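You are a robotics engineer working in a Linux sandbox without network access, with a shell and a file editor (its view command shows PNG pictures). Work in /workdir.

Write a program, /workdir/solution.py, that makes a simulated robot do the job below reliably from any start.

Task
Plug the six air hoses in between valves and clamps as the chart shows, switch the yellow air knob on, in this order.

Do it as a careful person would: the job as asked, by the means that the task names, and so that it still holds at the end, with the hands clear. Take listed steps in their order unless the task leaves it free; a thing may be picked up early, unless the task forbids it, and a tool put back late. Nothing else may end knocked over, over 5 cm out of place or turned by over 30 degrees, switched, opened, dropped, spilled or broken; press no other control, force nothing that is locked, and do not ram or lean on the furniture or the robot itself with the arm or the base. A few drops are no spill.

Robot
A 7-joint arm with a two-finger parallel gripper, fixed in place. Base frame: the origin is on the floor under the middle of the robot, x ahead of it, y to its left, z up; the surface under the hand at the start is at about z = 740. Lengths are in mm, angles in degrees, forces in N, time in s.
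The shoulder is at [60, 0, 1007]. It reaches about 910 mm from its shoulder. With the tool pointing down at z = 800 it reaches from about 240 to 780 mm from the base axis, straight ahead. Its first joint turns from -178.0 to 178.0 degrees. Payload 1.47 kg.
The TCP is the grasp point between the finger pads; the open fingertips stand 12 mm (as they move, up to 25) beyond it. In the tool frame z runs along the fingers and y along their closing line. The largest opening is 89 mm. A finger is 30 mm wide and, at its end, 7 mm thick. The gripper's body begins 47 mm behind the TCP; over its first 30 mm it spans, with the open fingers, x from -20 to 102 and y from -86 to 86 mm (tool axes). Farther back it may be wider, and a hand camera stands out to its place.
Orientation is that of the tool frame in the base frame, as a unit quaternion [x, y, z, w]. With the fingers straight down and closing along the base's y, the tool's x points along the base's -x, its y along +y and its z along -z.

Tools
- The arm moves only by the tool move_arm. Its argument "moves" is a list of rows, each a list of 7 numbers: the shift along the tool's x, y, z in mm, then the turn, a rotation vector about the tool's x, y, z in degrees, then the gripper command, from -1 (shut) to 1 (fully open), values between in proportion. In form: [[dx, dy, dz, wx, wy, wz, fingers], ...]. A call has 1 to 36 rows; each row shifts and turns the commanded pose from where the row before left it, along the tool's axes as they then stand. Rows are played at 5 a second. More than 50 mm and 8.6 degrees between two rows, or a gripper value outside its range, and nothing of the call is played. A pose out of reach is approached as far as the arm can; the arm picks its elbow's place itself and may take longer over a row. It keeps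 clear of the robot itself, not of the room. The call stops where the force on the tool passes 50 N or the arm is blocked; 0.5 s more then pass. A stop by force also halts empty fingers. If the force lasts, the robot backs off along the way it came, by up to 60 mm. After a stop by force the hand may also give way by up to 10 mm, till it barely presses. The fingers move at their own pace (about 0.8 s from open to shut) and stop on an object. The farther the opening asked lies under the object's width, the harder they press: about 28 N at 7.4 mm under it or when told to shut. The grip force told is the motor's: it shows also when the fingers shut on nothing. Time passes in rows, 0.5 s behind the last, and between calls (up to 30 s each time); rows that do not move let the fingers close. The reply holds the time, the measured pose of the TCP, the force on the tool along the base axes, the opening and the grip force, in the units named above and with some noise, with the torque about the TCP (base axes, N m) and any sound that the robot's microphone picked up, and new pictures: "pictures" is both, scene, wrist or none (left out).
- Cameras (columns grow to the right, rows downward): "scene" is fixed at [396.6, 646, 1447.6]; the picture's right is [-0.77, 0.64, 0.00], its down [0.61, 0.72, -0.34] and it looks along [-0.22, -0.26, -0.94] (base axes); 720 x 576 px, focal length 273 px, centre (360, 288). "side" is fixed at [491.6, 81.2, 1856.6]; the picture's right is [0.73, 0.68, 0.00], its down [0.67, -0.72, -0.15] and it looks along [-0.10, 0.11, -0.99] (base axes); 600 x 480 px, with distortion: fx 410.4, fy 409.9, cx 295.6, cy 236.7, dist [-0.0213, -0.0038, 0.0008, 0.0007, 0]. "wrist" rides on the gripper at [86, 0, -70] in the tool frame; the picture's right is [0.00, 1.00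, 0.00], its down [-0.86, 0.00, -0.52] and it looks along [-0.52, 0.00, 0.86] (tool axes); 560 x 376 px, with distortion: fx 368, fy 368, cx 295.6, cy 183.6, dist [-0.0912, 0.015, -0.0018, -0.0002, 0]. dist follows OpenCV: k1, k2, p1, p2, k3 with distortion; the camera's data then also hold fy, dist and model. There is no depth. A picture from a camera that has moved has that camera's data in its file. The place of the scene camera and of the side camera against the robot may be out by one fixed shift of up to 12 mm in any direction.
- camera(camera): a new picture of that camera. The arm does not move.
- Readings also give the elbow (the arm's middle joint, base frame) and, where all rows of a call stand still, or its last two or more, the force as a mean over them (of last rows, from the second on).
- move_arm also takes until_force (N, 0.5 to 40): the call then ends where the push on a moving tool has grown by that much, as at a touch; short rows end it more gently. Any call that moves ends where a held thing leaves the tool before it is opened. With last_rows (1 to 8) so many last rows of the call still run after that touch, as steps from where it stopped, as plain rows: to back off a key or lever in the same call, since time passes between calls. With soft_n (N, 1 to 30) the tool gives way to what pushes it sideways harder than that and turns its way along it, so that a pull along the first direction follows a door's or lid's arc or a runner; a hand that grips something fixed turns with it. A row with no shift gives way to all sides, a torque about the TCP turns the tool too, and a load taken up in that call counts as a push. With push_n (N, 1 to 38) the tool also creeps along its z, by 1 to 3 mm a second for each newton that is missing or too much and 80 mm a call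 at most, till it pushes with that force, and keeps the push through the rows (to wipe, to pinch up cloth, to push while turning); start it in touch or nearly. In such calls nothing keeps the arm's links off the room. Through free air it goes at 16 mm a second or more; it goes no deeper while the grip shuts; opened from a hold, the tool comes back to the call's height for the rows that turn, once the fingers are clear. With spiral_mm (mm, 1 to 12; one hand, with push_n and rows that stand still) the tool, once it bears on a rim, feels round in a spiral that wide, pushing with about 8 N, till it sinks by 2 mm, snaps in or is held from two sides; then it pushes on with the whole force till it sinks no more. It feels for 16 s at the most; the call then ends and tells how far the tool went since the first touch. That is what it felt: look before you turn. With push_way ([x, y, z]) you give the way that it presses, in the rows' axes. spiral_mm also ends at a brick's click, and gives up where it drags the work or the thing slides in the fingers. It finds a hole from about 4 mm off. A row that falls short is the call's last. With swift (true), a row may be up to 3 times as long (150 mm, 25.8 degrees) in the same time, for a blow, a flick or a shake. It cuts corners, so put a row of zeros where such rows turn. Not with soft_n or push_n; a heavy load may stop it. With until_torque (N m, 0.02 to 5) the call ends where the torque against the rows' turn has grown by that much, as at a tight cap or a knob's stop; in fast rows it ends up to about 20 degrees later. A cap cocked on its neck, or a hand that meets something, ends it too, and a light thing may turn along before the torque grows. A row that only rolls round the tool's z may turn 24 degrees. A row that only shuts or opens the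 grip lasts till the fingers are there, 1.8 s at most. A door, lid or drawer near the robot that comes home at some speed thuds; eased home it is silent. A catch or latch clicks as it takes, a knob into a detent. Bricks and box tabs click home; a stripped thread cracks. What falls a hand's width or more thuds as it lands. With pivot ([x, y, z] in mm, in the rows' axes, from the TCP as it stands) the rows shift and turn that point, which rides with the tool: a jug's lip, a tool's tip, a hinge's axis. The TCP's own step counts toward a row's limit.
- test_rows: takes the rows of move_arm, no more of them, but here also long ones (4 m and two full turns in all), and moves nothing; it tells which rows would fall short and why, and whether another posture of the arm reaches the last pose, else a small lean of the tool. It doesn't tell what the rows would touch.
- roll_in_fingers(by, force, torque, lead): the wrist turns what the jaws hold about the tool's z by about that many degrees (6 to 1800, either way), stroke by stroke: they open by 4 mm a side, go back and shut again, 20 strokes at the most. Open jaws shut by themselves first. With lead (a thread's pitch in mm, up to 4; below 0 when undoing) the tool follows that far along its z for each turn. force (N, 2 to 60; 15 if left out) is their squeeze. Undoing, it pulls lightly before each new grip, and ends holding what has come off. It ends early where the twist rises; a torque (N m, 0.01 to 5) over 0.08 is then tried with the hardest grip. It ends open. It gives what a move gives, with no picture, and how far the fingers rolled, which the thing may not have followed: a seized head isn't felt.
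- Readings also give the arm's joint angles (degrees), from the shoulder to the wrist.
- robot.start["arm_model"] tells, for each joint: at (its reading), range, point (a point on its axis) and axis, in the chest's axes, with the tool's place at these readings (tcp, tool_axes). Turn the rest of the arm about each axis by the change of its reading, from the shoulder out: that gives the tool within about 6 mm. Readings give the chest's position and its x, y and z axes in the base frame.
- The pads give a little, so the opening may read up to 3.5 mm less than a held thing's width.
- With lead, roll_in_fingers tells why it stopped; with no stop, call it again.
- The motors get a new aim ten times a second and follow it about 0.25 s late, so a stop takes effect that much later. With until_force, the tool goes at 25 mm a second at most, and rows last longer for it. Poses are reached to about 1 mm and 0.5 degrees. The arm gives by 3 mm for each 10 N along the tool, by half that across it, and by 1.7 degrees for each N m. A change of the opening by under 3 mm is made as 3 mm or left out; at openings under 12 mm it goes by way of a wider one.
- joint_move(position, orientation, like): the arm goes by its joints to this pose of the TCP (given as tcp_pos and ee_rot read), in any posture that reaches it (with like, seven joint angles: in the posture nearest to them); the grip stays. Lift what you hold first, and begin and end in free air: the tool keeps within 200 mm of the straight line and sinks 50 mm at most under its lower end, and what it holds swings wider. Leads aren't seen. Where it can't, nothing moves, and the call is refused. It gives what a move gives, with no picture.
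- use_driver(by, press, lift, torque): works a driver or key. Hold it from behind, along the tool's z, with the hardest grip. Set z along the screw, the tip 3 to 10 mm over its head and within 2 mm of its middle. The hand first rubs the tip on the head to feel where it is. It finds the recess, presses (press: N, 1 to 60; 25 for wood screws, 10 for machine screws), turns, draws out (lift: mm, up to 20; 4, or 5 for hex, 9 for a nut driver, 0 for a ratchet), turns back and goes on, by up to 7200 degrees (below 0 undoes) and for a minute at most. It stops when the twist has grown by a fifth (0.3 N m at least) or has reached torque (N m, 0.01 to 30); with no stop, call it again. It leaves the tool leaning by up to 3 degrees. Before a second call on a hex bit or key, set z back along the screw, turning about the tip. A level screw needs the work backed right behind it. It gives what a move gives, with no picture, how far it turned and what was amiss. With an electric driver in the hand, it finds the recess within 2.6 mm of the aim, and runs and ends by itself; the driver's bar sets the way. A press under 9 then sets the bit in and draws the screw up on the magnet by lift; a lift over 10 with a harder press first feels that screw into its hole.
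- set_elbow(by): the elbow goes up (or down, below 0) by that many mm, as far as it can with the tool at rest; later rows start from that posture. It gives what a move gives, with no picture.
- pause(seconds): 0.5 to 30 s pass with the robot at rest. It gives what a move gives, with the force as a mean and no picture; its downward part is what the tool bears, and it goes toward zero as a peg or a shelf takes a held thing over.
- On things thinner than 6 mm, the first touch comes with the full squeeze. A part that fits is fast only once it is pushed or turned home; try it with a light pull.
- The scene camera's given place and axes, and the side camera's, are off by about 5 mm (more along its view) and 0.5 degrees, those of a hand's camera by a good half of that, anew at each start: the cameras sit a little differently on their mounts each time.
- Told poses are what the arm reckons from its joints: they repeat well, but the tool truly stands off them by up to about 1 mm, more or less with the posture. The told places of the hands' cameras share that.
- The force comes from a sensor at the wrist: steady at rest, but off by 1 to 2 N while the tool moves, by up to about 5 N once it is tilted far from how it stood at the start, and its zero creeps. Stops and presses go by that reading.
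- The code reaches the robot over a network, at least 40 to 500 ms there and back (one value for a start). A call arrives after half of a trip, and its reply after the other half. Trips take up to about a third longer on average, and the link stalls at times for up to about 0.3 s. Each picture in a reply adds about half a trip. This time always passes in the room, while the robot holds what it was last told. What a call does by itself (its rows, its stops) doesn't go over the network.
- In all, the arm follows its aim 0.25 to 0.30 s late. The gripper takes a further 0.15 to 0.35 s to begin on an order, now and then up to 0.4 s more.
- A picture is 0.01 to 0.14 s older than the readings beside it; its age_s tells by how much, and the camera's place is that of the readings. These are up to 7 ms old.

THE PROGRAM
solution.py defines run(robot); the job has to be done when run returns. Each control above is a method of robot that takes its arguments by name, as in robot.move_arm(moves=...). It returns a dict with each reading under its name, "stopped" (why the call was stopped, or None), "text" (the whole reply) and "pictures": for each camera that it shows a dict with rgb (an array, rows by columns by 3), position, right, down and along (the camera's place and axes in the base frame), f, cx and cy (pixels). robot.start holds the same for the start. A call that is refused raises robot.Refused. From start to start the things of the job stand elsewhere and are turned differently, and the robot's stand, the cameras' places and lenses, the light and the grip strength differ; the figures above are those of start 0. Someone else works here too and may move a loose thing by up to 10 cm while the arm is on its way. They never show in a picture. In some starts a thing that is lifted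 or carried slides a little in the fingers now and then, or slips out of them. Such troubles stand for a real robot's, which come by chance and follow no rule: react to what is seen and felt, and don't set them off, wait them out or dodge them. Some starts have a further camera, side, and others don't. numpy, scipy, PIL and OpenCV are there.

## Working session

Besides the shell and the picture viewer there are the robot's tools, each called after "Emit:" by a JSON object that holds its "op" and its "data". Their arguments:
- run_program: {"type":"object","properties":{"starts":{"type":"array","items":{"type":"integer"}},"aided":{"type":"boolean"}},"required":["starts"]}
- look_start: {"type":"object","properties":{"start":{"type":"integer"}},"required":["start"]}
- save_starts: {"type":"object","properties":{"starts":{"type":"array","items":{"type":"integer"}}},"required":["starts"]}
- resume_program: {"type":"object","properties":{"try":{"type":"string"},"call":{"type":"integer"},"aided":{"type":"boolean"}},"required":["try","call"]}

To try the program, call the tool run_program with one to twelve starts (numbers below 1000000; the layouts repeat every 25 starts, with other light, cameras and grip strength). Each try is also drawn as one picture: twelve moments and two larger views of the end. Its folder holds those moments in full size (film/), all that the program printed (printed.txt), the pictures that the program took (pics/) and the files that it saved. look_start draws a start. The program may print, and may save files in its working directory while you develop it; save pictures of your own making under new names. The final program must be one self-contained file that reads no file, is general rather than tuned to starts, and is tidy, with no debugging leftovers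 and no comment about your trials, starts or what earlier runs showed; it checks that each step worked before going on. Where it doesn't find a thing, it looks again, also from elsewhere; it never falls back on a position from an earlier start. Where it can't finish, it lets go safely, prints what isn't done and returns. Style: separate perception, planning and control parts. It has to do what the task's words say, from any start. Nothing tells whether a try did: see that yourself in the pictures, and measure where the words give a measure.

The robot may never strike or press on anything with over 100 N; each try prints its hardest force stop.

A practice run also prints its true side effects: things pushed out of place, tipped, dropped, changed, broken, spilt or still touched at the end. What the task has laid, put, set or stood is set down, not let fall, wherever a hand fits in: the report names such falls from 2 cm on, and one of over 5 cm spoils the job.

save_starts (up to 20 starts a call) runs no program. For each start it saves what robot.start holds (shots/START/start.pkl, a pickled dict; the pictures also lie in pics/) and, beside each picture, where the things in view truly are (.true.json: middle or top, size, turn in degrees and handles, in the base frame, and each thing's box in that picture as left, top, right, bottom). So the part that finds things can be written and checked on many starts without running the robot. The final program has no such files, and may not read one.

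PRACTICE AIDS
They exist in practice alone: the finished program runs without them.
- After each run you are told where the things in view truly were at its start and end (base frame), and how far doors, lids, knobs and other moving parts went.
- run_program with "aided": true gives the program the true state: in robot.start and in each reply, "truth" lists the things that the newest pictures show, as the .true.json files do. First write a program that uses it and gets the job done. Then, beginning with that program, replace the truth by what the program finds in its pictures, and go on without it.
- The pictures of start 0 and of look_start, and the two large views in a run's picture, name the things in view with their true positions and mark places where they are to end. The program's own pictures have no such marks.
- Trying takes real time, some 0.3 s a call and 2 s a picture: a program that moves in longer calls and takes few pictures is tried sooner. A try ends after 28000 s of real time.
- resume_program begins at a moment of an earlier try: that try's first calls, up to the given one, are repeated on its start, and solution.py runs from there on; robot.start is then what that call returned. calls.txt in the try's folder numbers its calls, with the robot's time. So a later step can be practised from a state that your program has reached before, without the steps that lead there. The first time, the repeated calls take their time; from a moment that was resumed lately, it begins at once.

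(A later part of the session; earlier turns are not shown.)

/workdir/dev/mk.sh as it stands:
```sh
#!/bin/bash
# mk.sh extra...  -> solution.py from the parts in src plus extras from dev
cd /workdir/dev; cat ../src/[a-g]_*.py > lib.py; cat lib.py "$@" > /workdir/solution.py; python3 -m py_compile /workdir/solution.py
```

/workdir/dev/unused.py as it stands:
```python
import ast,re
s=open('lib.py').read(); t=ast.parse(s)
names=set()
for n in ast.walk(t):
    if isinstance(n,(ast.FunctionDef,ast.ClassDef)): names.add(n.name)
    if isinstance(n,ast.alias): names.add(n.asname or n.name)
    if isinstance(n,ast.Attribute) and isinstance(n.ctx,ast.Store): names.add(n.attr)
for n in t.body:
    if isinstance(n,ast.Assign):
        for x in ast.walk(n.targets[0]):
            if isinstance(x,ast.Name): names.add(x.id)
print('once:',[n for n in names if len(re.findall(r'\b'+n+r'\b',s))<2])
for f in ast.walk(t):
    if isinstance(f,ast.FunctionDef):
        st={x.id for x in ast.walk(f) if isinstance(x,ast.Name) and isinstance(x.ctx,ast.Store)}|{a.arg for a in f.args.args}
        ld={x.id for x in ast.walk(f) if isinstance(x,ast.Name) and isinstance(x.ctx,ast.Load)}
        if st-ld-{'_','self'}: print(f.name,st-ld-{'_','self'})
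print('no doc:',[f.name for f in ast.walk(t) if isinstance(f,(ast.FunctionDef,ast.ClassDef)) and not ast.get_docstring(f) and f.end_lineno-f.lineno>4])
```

View /workdir/runs/044_start120/film.png

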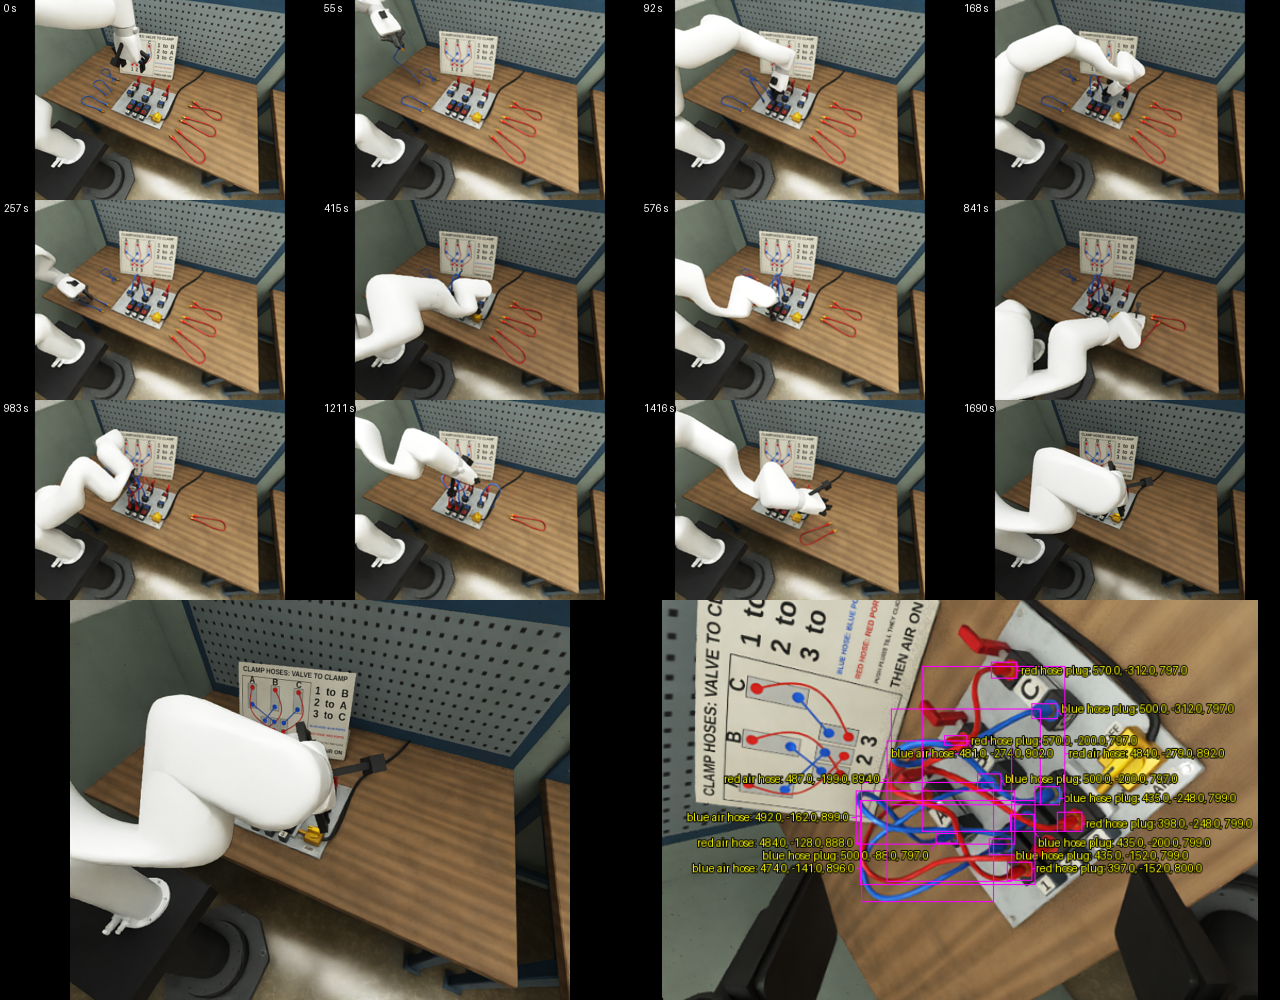

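```bash
cd /workdir/src; cat a_geometry.py b_views.py
```

```text
"""Plug six air hoses in between valves and clamps as the chart shows, then turn the air on.

Lengths are in mm, angles in degrees, forces in N. The file has five parts: the known shapes of
robot and panel, perception, planning, control, and the job itself.
"""
import copy
import itertools
from collections import Counter
from dataclasses import dataclass
from functools import cached_property, lru_cache

import cv2
import numpy as np
from scipy.optimize import least_squares
from scipy.sparse.csgraph import dijkstra
from scipy.spatial.transform import Rotation

# =================================================================================================
# Shapes and kinematics
# =================================================================================================

UP = np.array([0.0, 0.0, 1.0])
BENCH_Z = 740.0

# The panel's frame: u runs from the valves to the clamps, v to the left, z is the base frame's.
VALVES = {"1": 48.0, "2": 0.0, "3": -48.0}
CLAMPS = {"A": 112.0, "B": 0.0, "C": -112.0}
PORTS = {(name, colour): np.array([u, v, 791.3])
         for name, v in VALVES.items() for colour, u in (("red", -70.0), ("blue", -32.0))}
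PORTS.update({(name, colour): np.array([u, v, 790.0])
              for name, v in CLAMPS.items() for colour, u in (("red", 103.0), ("blue", 33.0))})
KNOB = np.array([-62.0, -130.0, 806.0])
KNOB_WIDTH = 12.0
KNOB_PARTS = [(-79, -45, -147, -113, 700, 784), (-80, -44, -136, -124, 700, 806)]
OFF, ON = 0.0, 90.0

# Solid parts as (u from, u to, v from, v to, z from, z to).
PANEL_PARTS = [(-118, 172, -170, 170, 700, 750), (-90, -12, -76, 76, 700, 764),
               (-86, -38, -154, -106, 700, 777), (-68, -56, -106, -76, 700, 768),
               (-70, 260, -188, -170, 700, 751)]
for _v in VALVES.values():
    PANEL_PARTS += [(-89, -13, _v - 20, _v + 20, 700, 791), (-113, -89, _v - 12, _v + 12, 700, 783)]
for _v in CLAMPS.values():
    PANEL_PARTS += [(18, 118, _v - 18, _v + 18, 700, 790), (118, 140, _v - 6, _v + 6, 700, 777),
                    (136, 153, _v - 7, _v + 7, 700, 819), (136, 178, _v - 7, _v + 7, 804, 819)]
CLAMP_ROW = (18, 153, -130, 130, 700, 790)
PLATE_MIDDLE = (-114, 168, -166, 166, 749, 750)
BENCH_FRONT = -212.0
CHART_FOOT = 185.0

# Parts of the panel that share a colour with the plugs.
PAINTED = {colour: [(u - 15, u + 15, v - 15, v + 15, z - 1, z + 1)
                    for (_, tint), (u, v, z) in PORTS.items() if tint == colour]
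           for colour in ("red", "blue")}
PAINTED["red"] += [(132, 182, v - 11, v + 11, 762, 823) for v in CLAMPS.values()]
PAINTED["brass"] = [(-90, -34, -158, -102, 748, 810), (-71, -53, -106, -74, 752, 772)]

# A plug from hose to tip: (station from, station to, radius, whether it is brass).
PLUG_PARTS = [(-40.0, -23.0, 3.0, False), (-23.0, -18.5, 5.3, False), (-18.5, 1.0, 7.0, False),
              (1.0, 9.0, 7.5, True), (9.0, 21.0, 3.3, True), (21.0, 23.0, 2.2, True)]
PLUG_TIP = 23.0
PLUG_WIDTH = 14.4
SEATED_HEIGHT = 8.0
LYING_Z = BENCH_Z + 8.0
HOSE_RADIUS = 3.0
HOSE_LENGTH = 378.0
# How far a resting hose turns in each of 30 steps from a plug to the top of its bend.
HOSE_BENDS = np.interp(np.arange(30), [12, 19, 23, 29], [0.0, 1.2, 11.0, 11.5])

FULL_GAP = 88.7
LENS_PLACE = np.array([86.0, 0.0, -70.0])
LENS_AXES = np.array([[0.0, 1.0, 0.0], [-0.856, 0.0, -0.517], [-0.517, 0.0, 0.856]])

SHOULDER = np.array([60.0, 0.0, 1007.0])
MAST = np.array([-99.0, 174.0])
LINK_TWIST = np.radians([0, -90, 90, 90, 90, 90, -90])
LINK_A = np.array([0, 0, 0, 52.5, 77.5, 0, 76.0])
LINK_D = np.array([0, 0, 293.0, 0, 342.5, 0, 247.0])
UPPER_ARM, FOREARM = np.hypot(LINK_A[3], LINK_D[2]), np.hypot(LINK_A[4], LINK_D[4])
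ELBOW_BULGE = 45.0
JOINT_SIGN = np.array([1, 1, 1, -1, 1, 1, 1])
JOINT_ZERO = np.array([0, 0, 0, 180, 0, 0, 0])
JOINT_RANGE = np.array([[-175.0, 175], [-116, 118], [-175, 175], [-3, 181], [-175, 175],
                        [-95, 178], [-175, 175]])


def unit(v):
    v = np.asarray(v, float)
    return v / (np.linalg.norm(v, axis=-1, keepdims=True) + 1e-12)


def distance(a, b):
    return np.linalg.norm(np.asarray(a) - b, axis=-1)


def segment_points(a, b, count):
    shares = np.linspace(0, 1, count)[:, None]
    return a[..., None, :] + shares * (b - a)[..., None, :]


def heading(angle):
    return np.array([np.cos(np.radians(angle)), np.sin(np.radians(angle)), 0.0])


def bearing(v):
    return np.degrees(np.arctan2(v[..., 1], v[..., 0]))


def wrapped(angle):
    return (angle + 180.0) % 360.0 - 180.0


def angle_between(a, b):
    return np.degrees(np.arccos(np.clip(np.sum(unit(a) * unit(b), axis=-1), -1, 1)))


def turn(axis, angle):
    return Rotation.from_rotvec(unit(axis) * np.radians(angle)).as_matrix()


def across(axis, upward=UP):
    """Two unit vectors square to an axis and to each other, the first also square to upward."""
    first = unit(np.cross(axis, upward if abs(axis @ upward) < 0.99 else np.roll(upward, 1)))
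    return first, np.cross(axis, first)


@dataclass
class Pose:
    """A place and the axes (columns) of the tool or of the panel, in the base frame."""
    p: np.ndarray
    R: np.ndarray

    def shifted(self, by):
        return Pose(self.p + by, self.R)

    def raised(self, by):
        return self.shifted(by * UP)

    def turned(self, R, about):
        return Pose(about + R @ (self.p - about), R @ self.R)

    def to_world(self, points):
        return np.asarray(points) @ self.R.T + self.p

    def to_local(self, points):
        return (np.asarray(points) - self.p) @ self.R

    def turn_to(self, other):
        return Rotation.from_matrix(other.R @ self.R.T).as_rotvec(degrees=True)

    def towards(self, other, share):
        part = Rotation.from_rotvec(share * self.turn_to(other), degrees=True).as_matrix()
        return Pose(self.p + share * (other.p - self.p), part @ self.R)


@dataclass(eq=False)
class Plug:
    """A plug's middle and its axis, which points to the tip."""
    centre: np.ndarray
    axis: np.ndarray

    def at(self, station):
        return self.centre + np.multiply.outer(station, self.axis)

    def to_world(self, pose):
        return Plug(pose.to_world(self.centre), pose.R @ self.axis)

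    def to_local(self, pose):
        return Plug(pose.to_local(self.centre), self.axis @ pose.R)


def fingertip_z(gap):
    return -30.0 + np.sqrt(55.0 ** 2 - (gap / 2 - 8.85) ** 2)


def finger_boxes(gap):
    """Pad and shank of both fingers as (x from, x to, y from, y to, z from, z to), tool frame."""
    y, z = gap / 2, fingertip_z(gap)
    one = [(-15, 15, y, y + 7, z - 19, z), (-15, 15, y, y + 13, z - 42, z - 19)]
    return one + [(a, b, -d, -c, e, f) for a, b, c, d, e, f in one]


def body_boxes(gap):
    """Knuckles, housing, the block on its back, the camera and its strut, tool frame."""
    y, z = gap / 2, fingertip_z(gap)
    return [(-15, 15, y, y + 28, -62, z - 42), (-15, 15, -y - 28, -y, -62, z - 42),
            (-12, 12, -y - 46, y + 46, -90, -45), (-24, 24, -48, 48, -85, -47),
            (-37, 37, -50, 50, -185, -85), (-59, -30, -22, 22, -127, -85),
            (74, 107, -21, 21, -100, -64), (35, 80, -7, 7, -130, -90)]


def box_distance(points, boxes):
    """Signed distance of each point to the nearest box."""
    boxes = np.asarray(boxes, float)
    best = np.full(points.shape[:-1], np.inf)
    for low, high in zip(boxes[:, 0::2], boxes[:, 1::2]):
        d = np.maximum(low - points, points - high)
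        outside = np.sqrt(np.sum(np.maximum(d, 0) ** 2, axis=-1))
        best = np.minimum(best, outside + np.minimum(d.max(axis=-1), 0))
    return best


def box_range(frame, boxes, eye, rays):
    """How far each ray goes from the eye till it meets one of a frame's boxes."""
    boxes, ways = np.asarray(boxes, float), (rays @ frame.R)[:, None] + 1e-9
    low, high = ((boxes[:, k::2] - frame.to_local(eye)) / ways for k in (0, 1))
    enter, leave = np.minimum(low, high).max(axis=-1), np.maximum(low, high).min(axis=-1)
    return np.where((enter < leave) & (leave > 0), enter, np.inf).min(axis=-1)


def box_points(boxes, spacing):
    """A lattice of points on the faces of boxes."""
    points = []
    for box in boxes:
        ticks = [np.linspace(a, b, int(np.ceil((b - a) / spacing)) + 1)
                 for a, b in zip(box[0::2], box[1::2])]
        lattice = np.stack(np.meshgrid(*ticks), axis=-1).reshape(-1, 3)
        points.append(lattice[box_distance(lattice, [box]) > -1e-6])
    return np.vstack(points)


def link_turn(joint, angle):
    c, s, one = np.cos(angle), np.sin(angle), np.ones_like(angle)
    ct, st = np.cos(LINK_TWIST[joint]), np.sin(LINK_TWIST[joint])
    rows = [c, -s, 0 * one, s * ct, c * ct, -st * one, s * st, c * st, ct * one]
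    return np.stack(rows, axis=-1).reshape(np.shape(angle) + (3, 3))


def link_frames(q):
    """Origins and axes of the seven links for joint angles q; the last link is the tool."""
    q = np.radians(np.asarray(q, float) * JOINT_SIGN + JOINT_ZERO)
    p, R = SHOULDER, np.broadcast_to(np.eye(3), q.shape[:-1] + (3, 3))
    origins, axes = [], []
    for joint in range(7):
        p = p + R[..., 0] * LINK_A[joint]
        R = R @ link_turn(joint, q[..., joint])
        p = p + R[..., 2] * LINK_D[joint]
        origins.append(p)
        axes.append(R)
    return np.stack(origins, axis=-2), np.stack(axes, axis=-3)


def joint_margin(q):
    return np.minimum(q - JOINT_RANGE[:, 0], JOINT_RANGE[:, 1] - q).min(axis=-1)


def spare_reach(shoulder):
    """How much longer the arm is than it need be, given the shoulder's place in the tool frame."""
    x, y, z = np.moveaxis(shoulder, -1, 0)
    return UPPER_ARM + FOREARM - np.hypot(z + LINK_D[6], np.hypot(x, y) - LINK_A[6])


def inverse_kinematics(pose):
    """Joint angles that reach a pose, for a sweep of the last joint."""
    q7 = np.radians(np.arange(-170.0, 171.0, 2.5))
    R6 = pose.R @ np.swapaxes(link_turn(6, q7), -1, -2)
    wrist = pose.p - pose.R[:, 2] * LINK_D[6] - R6[..., 0] * LINK_A[6]
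    shoulder = np.einsum("nji,nj->ni", R6, SHOULDER - wrist)
    with np.errstate(invalid="ignore", divide="ignore"):
        bend = np.arccos((UPPER_ARM ** 2 + FOREARM ** 2 - np.sum(shoulder ** 2, 1))
                         / (2 * UPPER_ARM * FOREARM))
        q4 = bend - np.arctan2(LINK_A[3], LINK_D[2]) - np.arctan2(LINK_A[4], LINK_D[4])
        radial = -LINK_A[3] * np.cos(q4) - LINK_D[2] * np.sin(q4) - LINK_A[4]
        axial = -LINK_A[3] * np.sin(q4) + LINK_D[2] * np.cos(q4) - LINK_D[4]
        roll = np.arcsin(shoulder[:, 2] / radial)
    found = []
    for q5 in (roll, np.pi - roll):
        q6 = np.arctan2(axial, radial * np.cos(q5)) - np.arctan2(shoulder[:, 1], shoulder[:, 0])
        R3 = R6 @ np.swapaxes(link_turn(3, q4) @ link_turn(4, q5) @ link_turn(5, q6), -1, -2)
        for side in (1, -1):
            q1 = np.arctan2(side * R3[:, 1, 2], side * R3[:, 0, 2])
            q2 = side * np.arccos(np.clip(R3[:, 2, 2], -1, 1))
            q3 = np.arctan2(side * R3[:, 2, 1], -side * R3[:, 2, 0])
            found.append(np.column_stack([q1, q2, q3, q4, q5, q6, q7]))
    q = np.degrees(np.vstack(found))
    q = wrapped((q[np.isfinite(q).all(axis=1)] - JOINT_ZERO) * JOINT_SIGN)
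    return q[joint_margin(q) > 5]


def track(q, poses):
    """Follow poses from each of the postures q with the least joint motion.

    Returns the joint angles (pose, posture, joint) and which postures never fell short.
    """
    q, trail = np.array(q, float), []
    kept = np.ones(len(q), bool)
    for pose in poses:
        for _ in range(3):
            origins, axes = link_frames(q)
            miss = Rotation.from_matrix(pose.R @ np.swapaxes(axes[:, 6], 1, 2)).as_rotvec()
            error = np.hstack([pose.p - origins[:, 6], 200 * miss])
            spin = axes[..., 2] * JOINT_SIGN[:, None]
            jacobian = np.concatenate([np.cross(spin, origins[:, 6:] - origins), 200 * spin], 2)
            normal = np.swapaxes(jacobian, 1, 2) @ jacobian + 25 * np.eye(6)
            q = q + np.degrees(jacobian @ np.linalg.solve(normal, error[..., None]))[..., 0]
        kept &= (np.linalg.norm(error, axis=1) < 2) & (joint_margin(q) > 5)
        trail.append(q)
    return np.array(trail), kept


# =================================================================================================
# Perception
# =================================================================================================


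def ramp(values, low, high):
    return np.clip((values - low) / (high - low), 0, 1)


class View:
    """A picture, its camera, and the hand that may hide part of it."""

    def __init__(self, picture, hand=None, gap=FULL_GAP):
        self.rgb = np.asarray(picture["rgb"], np.float32)
        self.focal = np.array([picture["f"], picture.get("fy", picture["f"])], float)
        self.centre = np.array([picture["cx"], picture["cy"]], float)
        self.distortion = np.array(picture.get("dist", np.zeros(5)), float)
        axes = np.column_stack([picture["right"], picture["down"], picture["along"]])
        self.told = Pose(np.array(picture["position"], float),
                         Rotation.from_matrix(axes).as_matrix())
        self.hand, self.gap = hand, gap
        self.correct(np.zeros(6), np.ones(3))

    def mounted(self, mount):
        twist = Rotation.from_rotvec(mount[3:], degrees=True).as_matrix()
        return Pose(self.told.to_world(mount[:3]), self.told.R @ twist)

    def correct(self, mount, white, panel=None):
        """Allow for how the camera sits on its mount and for its colour cast.

        Brass has to be told from the bench's wood; before the panel a duller shade will do.
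        """
        self.eye = self.mounted(mount)
        r, g, b = np.moveaxis(np.log(self.rgb / white.astype(np.float32) + 8), -1, 0)
        duller = np.float32(0.3) * (self.outline(panel, [PLATE_MIDDLE]) if panel else 0)
        self.maps = {"red": ramp(r - np.maximum(g, b), 0.55, 0.95),
                     "blue": ramp(b - r, 0.2, 0.6) * ramp(b - g, 0.05, 0.25),
                     "brass": ramp(g - b + duller, 0.62, 0.95) * ramp(r - g, 0.7, 0.5)}

    def project(self, points, eye=None):
        """The pixels at which points show."""
        local = (eye or self.eye).to_local(points)
        depth = np.maximum(local[..., 2], 1e-3)
        x, y = np.clip(local[..., 0] / depth, -2, 2), np.clip(local[..., 1] / depth, -2, 2)
        k1, k2, p1, p2, k3 = self.distortion
        r2 = x * x + y * y
        radial = 1 + r2 * (k1 + r2 * (k2 + r2 * k3))
        bent = [x * radial + 2 * p1 * x * y + p2 * (r2 + 2 * x * x),
                y * radial + 2 * p2 * x * y + p1 * (r2 + 2 * y * y)]
        pixels = np.stack(bent, axis=-1) * self.focal + self.centre
        return np.where((r2 < 4)[..., None], pixels, -1e3)

    def rays(self, pixels):
        """The directions in which pixels look."""
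        matrix = np.eye(3)
        matrix[[0, 1], [0, 1]], matrix[:2, 2] = self.focal, self.centre
        flat = cv2.undistortPoints(np.reshape(pixels, (-1, 1, 2)).astype(float), matrix,
                                   self.distortion)[:, 0]
        return unit(np.column_stack([flat, np.ones(len(flat))]) @ self.eye.R.T)

    def sample(self, image, points):
        """What an image holds where these points show, and zero outside it."""
        pixels = self.project(points).astype(np.float32).reshape(-1, 2)
        padded = np.pad(pixels, ((0, -len(pixels) % 1024 + 1024), (0, 0))).reshape(-1, 1024, 2)
        values = cv2.remap(image, padded, None, cv2.INTER_LINEAR)
        shape = image.shape[2:]
        return values.reshape((-1,) + shape)[:len(pixels)].reshape(np.shape(points)[:-1] + shape)

    def outline(self, frame, boxes):
        """The mask of the pixels that boxes cover."""
        mask = np.zeros(self.rgb.shape[:2], np.uint8)
        for box in boxes:
            pixels = self.project(frame.to_world(box_points([box], 12)))
            pixels = pixels[pixels[:, 0] > -1e3]
            if len(pixels) > 2:
                cv2.fillConvexPoly(mask, cv2.convexHull(np.round(pixels).astype(np.int32)), 1)
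        return mask

    @cached_property
    def unhidden(self):
        """One where the fingers hide nothing."""
        if self.hand is None:
            return np.ones(self.rgb.shape[:2], np.float32)
        boxes = finger_boxes(self.gap) + body_boxes(self.gap)[:2]
        return 1 - cv2.dilate(self.outline(self.hand, boxes), np.ones((7, 7))).astype(np.float32)


def level_grid(frame, us, vs, z):
    u, v = np.meshgrid(us, vs)
    return frame.to_world(np.stack([u, v, np.full_like(u, z)], axis=-1))


def panel_frame(x, y, z, yaw):
    return Pose(np.array([x, y, z], float), turn(UP, yaw))


def guess_panel(view):
    """Where the pattern of port rings and knob fits a picture best: (score, panel frame)."""
    cell, rim = 4.0, 45
    xs, ys = np.arange(-100, 1100, cell), np.arange(-900, 900, cell)
    grid = level_grid(panel_frame(0, 0, 0, 0), xs, ys, 791.0)
    spots = {}
    for colour, image in view.maps.items():
        flat = view.sample(image, grid)
        spot = cv2.GaussianBlur(flat, (0, 0), 2.0) - cv2.GaussianBlur(flat, (0, 0), 7.0)
        spots[colour] = np.tanh(spot / 0.25)
    marks = [(colour, place) for (_, colour), place in PORTS.items()] + 3 * [("brass", KNOB)]
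    best = (-np.inf, None)
    for yaw in np.arange(-180, 180, 3.0):
        score = 0
        for colour, place in marks:
            dx, dy = np.round(turn(UP, yaw) @ place / cell)[:2].astype(int)
            score = score + spots[colour][rim + dy:dy - rim, rim + dx:dx - rim]
        row, column = np.unravel_index(score.argmax(), score.shape)
        if score[row, column] > best[0]:
            best = (score[row, column], panel_frame(xs[column + rim], ys[row + rim], 0, yaw))
    return best


def find_ring(view, place, colour, reach=10.0):
    """The pixel at the middle of the port ring that is expected near a place, or None."""
    cell, half = 0.5, 32
    ticks = np.arange(-half - reach / cell, half + reach / cell + 1) * cell
    patch = view.sample(view.rgb, level_grid(Pose(place, np.eye(3)), ticks, ticks, 0.0))
    tint = (patch[..., 0] - patch[..., 2]) * (1 if colour == "red" else -1)
    radius = np.hypot(*np.mgrid[-half:half + 1, -half:half + 1]) * cell
    ring = cv2.GaussianBlur(((radius > 6.2) & (radius < 12.4)).astype(np.float32), (0, 0), 1.2)
    match = cv2.matchTemplate(tint, ring, cv2.TM_CCOEFF_NORMED)
    peak = np.array(np.unravel_index(match.argmax(), match.shape))
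    if match.max() < 0.88 or peak.min() < 1 or peak.max() > len(match) - 2:
        return None
    row, column = peak
    lines = np.array([match[row, column - 1:column + 2], match[row - 1:row + 2, column]])
    fraction = 0.5 * (lines[:, 0] - lines[:, 2]) / (lines @ [1, -2, 1])
    return view.project(place + np.append((peak[::-1] + fraction) * cell - reach, 0))


def find_rings(view, panel):
    """Pairs of a port's place in the panel and its pixel."""
    found = [(place, find_ring(view, panel.to_world(place), colour))
             for (_, colour), place in PORTS.items()]
    return [(place, pixel) for place, pixel in found if pixel is not None]


def fit_panel(views, panel):
    """The panel's frame and the wrist camera's error on its mount, from the port rings."""
    sightings = [(view, *map(np.array, zip(*rings)))
                 for view in views if (rings := find_rings(view, panel))]

    def misfit(x):
        frame = panel_frame(*x[:4])
        misses = [(view.project(frame.to_world(places), view.mounted(x[4:])) - pixels).ravel()
                  for view, places, pixels in sightings]
        return np.concatenate(misses + [x[2:3] / 2, x[4:7] / 5, x[7:] / 0.5])

    first = np.r_[panel.p, bearing(panel.R[:, 0]), np.zeros(6)]
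    x = least_squares(misfit, first, loss="soft_l1").x
    return panel_frame(*x[:4]), x[4:]


def plate_white(view, panel):
    """The camera's colour cast, from the grey plate."""
    plate = level_grid(panel, np.arange(20.0, 150, 5), np.r_[-70.0:-40:5, 45.0:75:5], 750.0)
    seen = view.sample(view.rgb, plate)[view.sample(view.unhidden, plate) > 0.9]
    white = np.median(seen, axis=0) if len(seen) else np.ones(3)
    return white / white.mean()


def read_chart(view, panel):
    """Which clamp each valve feeds, by the chart's straight blue lines; None if it is unclear."""
    v, z = np.meshgrid(np.arange(420.0, -260, -1), np.arange(740.0, 1040))
    face = panel.to_world(np.stack([215 + 0.36 * (z - BENCH_Z), v, z], axis=-1))
    blue, red = (view.sample(view.maps[colour], face) for colour in ("blue", "red"))
    disc = cv2.getStructuringElement(cv2.MORPH_ELLIPSE, (9, 9))
    blobs = cv2.morphologyEx((blue > 0.4).astype(np.uint8), cv2.MORPH_OPEN, disc)
    _, _, stats, dots = cv2.connectedComponentsWithStats(blobs)
    paper = cv2.blur(view.sample(view.rgb, face).min(axis=-1), (45, 45))
    bright = paper[dots[1:, 1].astype(int), dots[1:, 0].astype(int)] > 0.45 * paper.max()
    dots = dots[1:][bright & (stats[1:, 4] > 80) & (stats[1:, 4] < 450)]
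    if len(dots) != 6:
        return None
    dots = dots[np.argsort(dots[:, 1])]
    valves, clamps = (row[np.argsort(row[:, 0])] for row in (dots[:3], dots[3:]))
    tint = view.sample(np.log(view.rgb[..., 2] + 8) - np.log(view.rgb[..., 0] + 8), face)
    thin = cv2.morphologyEx(tint, cv2.MORPH_TOPHAT, disc)
    ink = cv2.dilate(np.maximum.reduce([ramp(thin, 0.1, 0.3), blue, 0.6 * red]), np.ones((3, 3)))
    lines = np.round(segment_points(valves[:, None], clamps[None], 60)).astype(int)
    drawn = ink[lines[..., 1], lines[..., 0]].mean(axis=-1)
    order = max(itertools.permutations(range(3)), key=lambda o: drawn[range(3), o].sum())
    if drawn[range(3), order].min() < 0.8:
        return None
    return {valve: list(CLAMPS)[k] for valve, k in zip(VALVES, order)}
```

```bash
cd /workdir/src; cat c_things.py; cd ../dev; ./mk.sh; python3 unused.py; awk 'length>100' ../solution.py; grep -n "truth\|open(\|pickle\|print(" ../solution.py
```

```text
# Marks by which a plug is known: (station, offset across, what shows there, weight).
PLUG_MARKS = ([(5, side, "brass", 1.0) for side in (-4.5, 0, 4.5)]
              + [(13, 0, "brass", 1.5), (19, 0, "brass", 1.0), (-9, 0, "brass", -2.0),
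                 (29, 0, "brass", -1.0), (17, -8, "brass", -1.0), (17, 8, "brass", -1.0)]
              + [(s, side, "hose", 0.7) for s in (-4, -10, -16) for side in (-4.5, 0, 4.5)]
              + [(-27, 0, "hose", 0.7), (-36, 0, "hose", 0.7), (6, 0, "hose", -1.0),
                 (-32, -8, "hose", -0.5), (-32, 8, "hose", -0.5)])
MIDDLING = 0.45


def plug_likeness(view, colour, centres, axes):
    """How much the picture looks like a plug at each of these centres and axes, up to 1."""
    sideways = unit(np.cross(axes, centres - view.eye.p))
    nearer = np.cross(axes, sideways)
    score = 0
    for station, offset, what, weight in PLUG_MARKS:
        radius = sum(part[2] for part in PLUG_PARTS if part[0] <= station < part[1])
        bulge = np.sqrt(max(radius ** 2 - offset ** 2, 0))
        marks = centres + station * axes + offset * sideways + bulge * nearer
        score = score + weight * view.sample(view.maps[colour if what == "hose" else what], marks)
    return score / sum(max(mark[3], 0) for mark in PLUG_MARKS)


def plug_image(eye, rays, plug, softness):
    """The shares of brass and of hose colour that a plug gives along rays from the eye."""
    lean = rays @ plug.axis
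    slant = np.sqrt(np.maximum(1 - lean ** 2, 1e-4))
    towards = plug.centre - eye
    miss = np.abs(np.cross(rays, plug.axis) @ towards) / slant
    station = (lean * (rays @ towards) - towards @ plug.axis) / slant ** 2
    brass, hose = np.zeros(len(rays)), np.zeros(len(rays))
    for first, last, radius, is_brass in PLUG_PARTS[::-1 if lean.mean() > 0 else 1]:
        bulge = np.sqrt(np.maximum(radius ** 2 - miss ** 2, 0)) * np.abs(lean)
        beyond = (np.abs(station - (first + last) / 2) - (last - first) / 2) * slant - bulge
        cover = ramp(np.maximum(miss - radius, beyond), softness, -softness)
        hidden = cover * (ramp(miss, radius + softness, radius - softness) > 0)
        brass = np.maximum(brass, cover) if is_brass else brass * (1 - hidden)
        hose = hose * (1 - hidden) if is_brass else np.maximum(hose, cover)
    return brass, hose


def plug_patch(view, colour, plug, panel):
    """Rays round a plug in a picture, what they show, and whether that says anything of it."""
    ends = view.project(plug.at(np.array([-30.0, 22.0])))
    scale = view.focal[0] / distance(plug.centre, view.eye.p)
    mask = np.zeros(view.rgb.shape[:2], np.uint8)
    cv2.line(mask, *map(tuple, np.round(ends).astype(int).tolist()), 1, max(int(24 * scale), 3))
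    rows, columns = np.nonzero(mask * view.unhidden)
    stride = max(int(scale / 1.2), 1)
    picked = (rows % stride == 0) & (columns % stride == 0)
    rows, columns = rows[picked], columns[picked]
    if len(rows) < 20:
        return None
    rays = view.rays(np.column_stack([columns, rows]))
    reach = distance(plug.centre, view.eye.p)
    free = ((box_range(panel, PANEL_PARTS, view.eye.p, rays) > reach - 8)
            & (view.maps["blue" if colour == "red" else "red"][rows, columns] < 0.5))
    return rays, [(view.maps[what][rows, columns],
                   free & ~np.isfinite(box_range(panel, PAINTED[what], view.eye.p, rays)))
                  for what in ("brass", colour)], max(1.2 / scale, 0.8)


def fit_plug(views, colour, plug, panel, firmness=(0.02, 0.02, 0.02, 0.01, 0.01), frame=np.eye(3)):
    """Refine a plug by its outline in pictures; returns it and how well it fits, up to 1.

    The plug is held to its first place along the frame's axes, and to its first axis sideways and
    upwards, with the given firmness.
    """
    swing = np.array(across(plug.axis, frame[:, 2]))

    def moved(x):
        return Plug(plug.centre + frame @ x[:3], unit(plug.axis + np.radians(x[3:]) @ swing))

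    def pairs(x, blur):
        return [(shown[usable], seen[usable]) for view, (rays, layers, softness) in patches
                for shown, (seen, usable) in zip(
                    plug_image(view.eye.p, rays, moved(x), softness * blur), layers)]

    def misfit(x, blur):
        return np.concatenate([shown - seen for shown, seen in pairs(x, blur)] + [x * firmness])

    x = np.zeros(5)
    for blur in (2.5, 1.0):
        patches = [(view, patch) for view in views
                   if (patch := plug_patch(view, colour, moved(x), panel))]
        if not patches:
            return plug, 0.0
        x = least_squares(misfit, x, args=(blur,), x_scale=1.0, max_nfev=12, ftol=1e-4).x
    shown, seen = (np.concatenate(side) for side in zip(*pairs(x, 1.0)))
    return moved(x), float(np.minimum(shown, seen).sum() / (shown.sum() + 20))


def pinched(plug):
    """A plug in the tool's frame, once the pads have centred it."""
    return Plug(plug.centre * [1, 0, 1], unit(plug.axis * [1, 0, 1]))


def fit_held_plug(view, colour, grip, panel):
    """How a plug lies in the fingers, and how well that fits the picture."""
    sight = unit(grip.centre - LENS_PLACE)
    frame = view.hand.R @ np.column_stack([sight, np.cross([0, 1, 0], sight), [0, 1, 0]])
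    plug, fit = fit_plug([view], colour, grip.to_world(view.hand), panel, (2, 0.05, 2, 1, 2), frame)
    return plug.to_local(view.hand), fit


def distinct(centres, axes, scores, least, most):
    """The best of many guesses at plugs, none of which overlaps a better one."""
    stations, found = np.linspace(-14, 14, 8), []
    spines = centres[:, None] + stations[:, None] * axes[:, None]
    left = np.nonzero(scores > least)[0]
    while len(left) and len(found) < most:
        best = left[scores[left].argmax()]
        found.append(Plug(centres[best], axes[best]))
        left = left[distance(spines[left, :, None], spines[best]).min(axis=(1, 2)) > 7]
    return found


def bright_pixels(image, stride):
    rows, columns = np.nonzero(image[::stride, ::stride] > 0.6)
    return np.column_stack([columns, rows]) * stride


def guess_lying_plugs(view, colour, panel):
    """Centres, axes and likeness of plugs that may lie where a picture shows brass."""
    pixels = bright_pixels(view.maps["brass"], max(int(500 / (view.eye.p[2] - BENCH_Z)), 1))
    rays = view.rays(pixels) if len(pixels) else np.empty((0, 3))
    collars = view.eye.p + rays * ((panel.p[2] + LYING_Z - view.eye.p[2]) / rays[:, 2:])
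    local = panel.to_local(collars)
    collars = collars[(rays[:, 2] < 0) & (local[:, 0] > BENCH_FRONT - 20)
                      & (box_distance(local, PAINTED["brass"]) > 15)][:3000]
    ways = np.array([heading(angle) for angle in range(0, 360, 5)])
    axes = np.tile(ways, (len(collars), 1))
    centres = np.repeat(collars, len(ways), axis=0) - 5 * axes
    return centres, axes, plug_likeness(view, colour, centres, axes)


def find_lying_plugs(views, colour, panel):
    """The plugs of a colour that lie on the bench."""
    guesses = zip(*(guess_lying_plugs(view, colour, panel) for view in views))
    return distinct(*map(np.concatenate, guesses), 0.6, 8)


def common_places(views, images, panel, zone):
    """Places in a zone that are bright in the images of two views."""
    heights = panel.p[2] + np.arange(LYING_Z - 2, 1000, 2.0)
    places = [np.empty((0, 3))]
    for (view, image), (other, its_image) in itertools.combinations(zip(views, images), 2):
        pixels = bright_pixels(image, 2)
        if len(pixels):
            rays = view.rays(pixels[::len(pixels) // 2000 + 1])[:, None]
            points = view.eye.p + rays * (heights[:, None] - view.eye.p[2]) / rays[..., 2:]
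            places.append(points[other.sample(cv2.dilate(its_image, None), points) > 0.5])
    places = np.unique(np.round(np.vstack(places) / 3), axis=0) * 3
    local = panel.to_local(places)
    places = places[(box_distance(local, PANEL_PARTS) > 2) & (box_distance(local, [zone]) < 0)]
    return places[::len(places) // 800 + 1]


def plug_hints(views, colour, panel, seated, zone):
    """Places where a loose plug may have its collar or its sleeve, and that part's station."""
    rims = [(u - 6, u + 6, v - 6, v + 6, z, z + 7) for u, v, z in (PORTS[port] for port in seated)]
    brass = [view.maps["brass"] * (view.outline(panel, PAINTED["brass"] + rims) == 0)
             for view in views]
    disc = cv2.getStructuringElement(cv2.MORPH_ELLIPSE, (9, 9))
    thick = [cv2.erode(view.maps[colour], disc) for view in views]
    collars, sleeves = (common_places(views, images, panel, zone) for images in (brass, thick))
    return np.vstack([collars, sleeves]), np.repeat([6.0, -9.0], [len(collars), len(sleeves)])


def find_loose_plugs(views, colour, panel, seated, zone):
    """The plugs of a colour in a zone but in no port, from pictures from different sides.

    Returns (sureness, plug), the surest first.
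    """
    homes = np.reshape([PORTS[port] + SEATED_HEIGHT * UP for port in seated], (-1, 3))

    def possible(centres, axes):
        middles, ends = panel.to_local(centres), panel.to_local(centres + 12 * axes)
        return ((distance(middles[..., None, :], homes).min(axis=-1, initial=99) > 14)
                & (box_distance(ends, PANEL_PARTS) > -5) & (ends[..., 2] > BENCH_Z))

    def likeness(centres, axes):
        each = [plug_likeness(view, colour, centres, axes) for view in views]
        return np.sort(each, axis=0)[-2:].mean(axis=0)

    places, stations = plug_hints(views, colour, panel, seated, zone)
    ways = np.array([np.sin(tilt) * heading(angle) - np.cos(tilt) * UP
                     for tilt in np.radians(np.arange(0.1, 140, 10))
                     for angle in np.arange(0, 360, 10 / np.sin(tilt))])
    axes = np.tile(ways, (len(places), 1))
    centres = (places[:, None] - stations[:, None, None] * ways).reshape(-1, 3)
    for station in (-30, -15):
        marks = centres + station * axes
        kept = sum(view.sample(view.maps[colour], marks) > 0.5 for view in views) > 1
        centres, axes = centres[kept], axes[kept]
    kept = possible(centres, axes)
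    centres, axes, found = centres[kept], axes[kept], []
    for guess in distinct(centres, axes, likeness(centres, axes), 0.55, 10):
        plug, fit = fit_plug(views, colour, guess, panel)
        sureness = (fit + likeness(plug.centre, plug.axis)) / 2
        if (min(fit, sureness) > 0.52 and possible(plug.centre, plug.axis)
                and all(distance(plug.centre, other.centre) > 8 for _, other in found)):
            found.append((sureness, plug))
    return sorted(found, key=lambda pair: -pair[0])


def shows_no_plug(view, plug):
    """Whether a picture shows that a plug which should be here is not."""
    spine = plug.at(np.linspace(-30, -12, 10))
    coloured = cv2.dilate(np.maximum(view.maps["red"], view.maps["blue"]), None)
    in_sight = view.sample(view.unhidden, spine).min() > 0.9
    return in_sight and view.sample(coloured, spine).mean() < 0.4


def knob_angle(view, panel):
    """Where the knob's dark mark points in the panel's frame; None if it is hidden."""
    angles = np.arange(OFF - 12, ON + 13, 2)
    marks = np.array([[KNOB + radius * heading(angle) + offset * heading(angle + 90)
                       for radius in range(7, 17) for offset in (-3.6, 0, 3.6)]
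                      for angle in angles])
    shine = np.log(view.sample(view.rgb, panel.to_world(marks)).max(axis=-1) + 8)
    left, middle, right = np.median(shine.reshape(len(angles), -1, 3), axis=1).T
    contrast = cv2.blur(np.minimum(left, right) - middle, (1, 3))[:, 0]
    angle = angles[contrast.argmax()]
    if contrast.max() < 0.4:
        return None
    return OFF if angle < OFF + 9 else ON if angle > ON - 9 else angle


@dataclass
class Hose:
    """A hose: its plugs, its middle line from the first on, and where others cross it.

    Its side is 1 where the other leg belongs on the left, looking along the first plug; else -1.
    Where its own legs cross, hooked tells how clearly the first lies under the other (or over it,
    below 0).
    """
    plugs: tuple
    line: np.ndarray
    side: int
    crossed: list = ()
    hooked: float = 0.0

    def reversed(self):
        return Hose(self.plugs[::-1], self.line[::-1], -self.side,
                    [(len(self.line) - 1 - place, above) for place, above in self.crossed],
                    -self.hooked)

    @property
    def untwisted(self):
        """Whether it lies as an open U, so that it is known how it will hang."""
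        half = len(self.line) // 2
        return (len(self.plugs) == 2
                and distance(self.line[:half - 6, None], self.line[half + 6:]).min() > 18)

    @property
    def on_edge(self):
        """Whether its bend stands up, with one leg over the other."""
        return len(self.plugs) == 2 and distance(self.line, self.line[::-1])[12:-12].max() < 24

    @property
    def warp(self):
        """By how much a lasting bend keeps it from the side on which it should hang."""
        plug = self.plugs[0]
        aside = self.side * (self.line.mean(axis=0) - plug.centre) @ np.cross(UP, plug.axis)
        return max(14 - aside, 0.0) * self.untwisted


def bend_side(line):
    return -1 if wrapped(np.diff(bearing(np.diff(line, axis=0)))).sum() > 0 else 1


def hose_ridges(view, colour):
    """An image that is brightest along the middle of hoses, and middling behind the fingers."""
    shine = view.rgb[..., 0 if colour == "red" else 2]
    solid = view.maps[colour] > 0.9
    level = np.percentile(shine[solid], 70) if solid.any() else 255.0
    ridges = cv2.GaussianBlur(view.maps[colour] * np.minimum(shine / level, 1), (0, 0), 1.0)
    return np.where(view.unhidden > 0, ridges, MIDDLING).astype(np.float32)


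def trace_leg(ridges, plug, height, sense):
    """Likely courses of a hose from a plug to the top of its bend: (scores, lines, bearings)."""
    step = HOSE_LENGTH / 2 / len(HOSE_BENDS)
    lines = np.append(plug.at(-PLUG_TIP)[:2], height)[None, None]
    bearings, scores = np.array([bearing(-plug.axis)]), np.zeros(1)
    choices = np.array([-20, -12, -7, -3.5, -1.5, 0, 1.5, 3.5, 7, 12, 20])
    for k, usual in enumerate(sense * HOSE_BENDS):
        parent = np.repeat(np.arange(len(lines)), len(choices))
        extra = np.tile(choices, len(lines))
        onward = bearings[parent] + usual + extra
        way = np.column_stack([np.cos(np.radians(onward)), np.sin(np.radians(onward)), 0 * extra])
        place = lines[parent, -1] + step * way
        total = (scores[parent] + ridges(place) + ridges(place - step / 2 * way)
                 - (0.015 if k > 1 else 0.002) * np.abs(extra) * np.minimum(np.abs(extra), 10))
        order = np.argsort(-total)[:1500]
        cells = np.round(place[order, :2] / 1.5) @ [1e6, 1e3] + np.round(onward[order] / 4)
        best = order[np.sort(np.unique(cells, return_index=True)[1])[:250]]
        lines = np.concatenate([lines[parent[best]], place[best, None]], axis=1)
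        bearings, scores = onward[best], total[best]
    return scores, lines, bearings


def join_legs(leg, other):
    """The best whole line from two sets of legs that bend towards each other, and its score."""
    (worth, lines, ways), (other_worth, other_lines, other_ways) = leg, other
    apart = distance(lines[:, None, -1], other_lines[:, -1])
    kink = np.abs(wrapped(ways[:, None] - other_ways + 180))
    total = (worth[:, None] + other_worth - 0.6 * np.maximum(apart - 5, 0)
             - 0.1 * np.maximum(kink - 15, 0))
    a, b = np.unravel_index(total.argmax(), total.shape)
    top = (lines[a, -1] + other_lines[b, -1]) / 2
    return total[a, b], np.vstack([lines[a, :-1], top, other_lines[b, -2::-1]])


def trace_hoses(views, colour, plugs, panel):
    """Pair plugs by following their hoses to where they meet."""
    images, height = [hose_ridges(view, colour) for view in views], panel.p[2] + BENCH_Z + 4

    def ridges(points):
        return np.max([view.sample(image, points) for view, image in zip(views, images)], axis=0)

    legs = [{sense: trace_leg(ridges, plug, height, sense) for sense in (1, -1)} for plug in plugs]
    joined = {(i, j): max((join_legs(legs[i][sense], legs[j][-sense]) for sense in (1, -1)),
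                          key=lambda join: join[0])
              for i, j in itertools.combinations(range(len(plugs)), 2)}
    sets = [pairs for count in range(4) for pairs in itertools.combinations(joined, count)
            if len(set(sum(pairs, ()))) == 2 * count]
    best = max(sets, key=lambda pairs: sum(joined[pair][0] - 55 for pair in pairs))
    return [Hose((plugs[i], plugs[j]), joined[i, j][1], bend_side(joined[i, j][1]))
            for i, j in best]


def trace_strand(ridges, plug, guess):
    """Likely courses of a hose through the air, from a plug on, near a guess at its whole line.

    Returns (scores, lines) for each number of steps.
    """
    step = HOSE_LENGTH / (len(guess) - 1)
    bends = np.array([0 * UP] + [size * heading(angle) for size in (0.08, 0.17, 0.3, 0.48)
                                 for angle in range(0, 360, 36)])
    strands, ways = [(np.zeros(1), plug.at(-PLUG_TIP)[None, None])], -plug.axis[None]
    for k, expected in enumerate(guess[1:], 1):
        scores, lines = strands[-1]
        aside = unit(np.cross(ways, [0.6, 0.5, 0.3]))
        onward = unit(ways[:, None] + bends @ np.stack([aside, np.cross(ways, aside), ways], 1))
        places = lines[:, None, -1] + step * onward
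        total = (scores[:, None] + ridges(places) - 3 * (bends ** 2).sum(axis=1)
                 - 0.004 * distance(places, expected)
                 - np.maximum(distance(places, guess[-1]) + k * step - HOSE_LENGTH, 0)).ravel()
        order = np.argsort(-total)[:6000]
        places, onward = places.reshape(-1, 3), onward.reshape(-1, 3)
        cells = np.round(np.hstack([places[order] / 3, onward[order] * 4]))
        best = order[np.sort(np.unique(cells, axis=0, return_index=True)[1])[:400]]
        lines = np.concatenate([lines[best // len(bends)], places[best, None]], axis=1)
        strands.append((total[best], lines))
        ways = onward[best]
    return strands


def join_strands(strand, other):
    """The best line from two sets of strands that meet: (score, line, gap between them)."""
    (worth, lines), (other_worth, other_lines) = strand, other
    ways, other_ways = (unit(each[:, -1] - each[:, -2]) for each in (lines, other_lines))
    apart = distance(lines[:, None, -1], other_lines[:, -1])
    total = worth[:, None] + other_worth - 0.4 * apart - 4 * ways @ other_ways.T
    a, b = np.unravel_index(total.argmax(), total.shape)
    return total[a, b], np.vstack([lines[a], other_lines[b, -2::-1]]), apart[a, b]


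def trace_arch(views, colour, plug, other, guess):
    """The middle line of the hose between two plugs, from a guess at it; None if none shows."""
    images = [hose_ridges(view, colour) - MIDDLING for view in views]

    def ridges(points):
        return sum(view.sample(image, points) for view, image in zip(views, images))

    pairs = zip(trace_strand(ridges, plug, guess), trace_strand(ridges, other, guess[::-1])[::-1])
    score, line, gap = max((join_strands(*pair) for pair in list(pairs)[4:-1:4]),
                           key=lambda join: join[0])
    return line if gap < 15 and score > 0 else None


def crossings(line, other):
    """Where two lines cross, as fractional places in each."""
    a, b = line[:-1, None, :2], other[None, :-1, :2]
    da, db = np.diff(line, axis=0)[:, None, :2], np.diff(other, axis=0)[None, :, :2]

    def cross(first, second):
        return first[..., 0] * second[..., 1] - first[..., 1] * second[..., 0]

    s, t = cross(b - a, db) / (cross(da, db) + 1e-9), cross(b - a, da) / (cross(da, db) + 1e-9)
    return [(i + s[i, j], j + t[i, j])
            for i, j in zip(*np.nonzero((s >= 0) & (s < 1) & (t >= 0) & (t < 1)))]


def along_line(line, places):
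    return np.stack([np.interp(places, np.arange(len(line)), part) for part in line.T], axis=-1)


def shading_break(view, colour, line, place):
    """How sharply the shading changes along a hose near a place; the upper hose's does not."""
    points = along_line(line, place + np.linspace(-2.2, 2.2, 41)) + 3 * UP
    sideways = np.cross(unit(np.gradient(points, axis=0)), UP)
    band = points[:, None] + sideways[:, None] * np.linspace(-1.5, 1.5, 5)[:, None]
    shine = np.log(view.sample(view.rgb, band)[..., 0 if colour == "red" else 2] + 5)
    return float(np.abs(shine[4:] - shine[:-4]).mean())


def overlaps(views, colour, line, other):
    """Where another line crosses one: (place, how clearly this one is on top, or below 0 under)."""
    found = []
    for place, its in crossings(line, other):
        around = along_line(line, place + np.arange(-2, 3))
        view = max(views, key=lambda view: view.sample(view.unhidden, around).sum())
        found.append((place, np.log(shading_break(view, colour, other, its)
                                    / shading_break(view, colour, line, place))))
    return found


def find_hoses(views, colour, panel):
    """The hoses of a colour on the bench, and all plugs seen there."""
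    plugs = find_lying_plugs(views, colour, panel)
    hoses = trace_hoses(views, colour, plugs, panel)
    for hose in hoses:
        hose.crossed = [crossing for other in hoses if other is not hose
                        for crossing in overlaps(views, colour, hose.line, other.line)]
        legs = np.array_split(hose.line, 2)
        hose.hooked = -sum(above for _, above in overlaps(views, colour, *legs))
    return hoses, plugs
once: ['run']
no doc: ['run', '__init__', '__init__', '__init__', '__init__', 'read_knob']
2465:            print(f"Setback at {name}: {setback}")
2558:        print("Done: six hoses are plugged in and the air is on.")
2562:        print(f"Gave up, as {setback}. Not done: {', '.join(undone) or 'the last check'}.")
```

```bash
cd /workdir/dev; ./mk.sh; wc -l ../solution.py; tail -12 ../solution.py; md5sum ../solution.py
```

```text
2562 ../solution.py
                self.attempt("the check", self.inspect_panel)


def run(robot):
    job = Job(robot)
    try:
        job.do()
        print("Done: six hoses are plugged in and the air is on.")
    except Setback as setback:
        undone = job.open_hoses() if job.hoses else ["all six hoses"]
        undone += ["the air knob"] * (job.air != ON)
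        print(f"Gave up, as {setback}. Not done: {', '.join(undone) or 'the last check'}.")
28b61041f292e668b167e00006cabeff  ../solution.py
```

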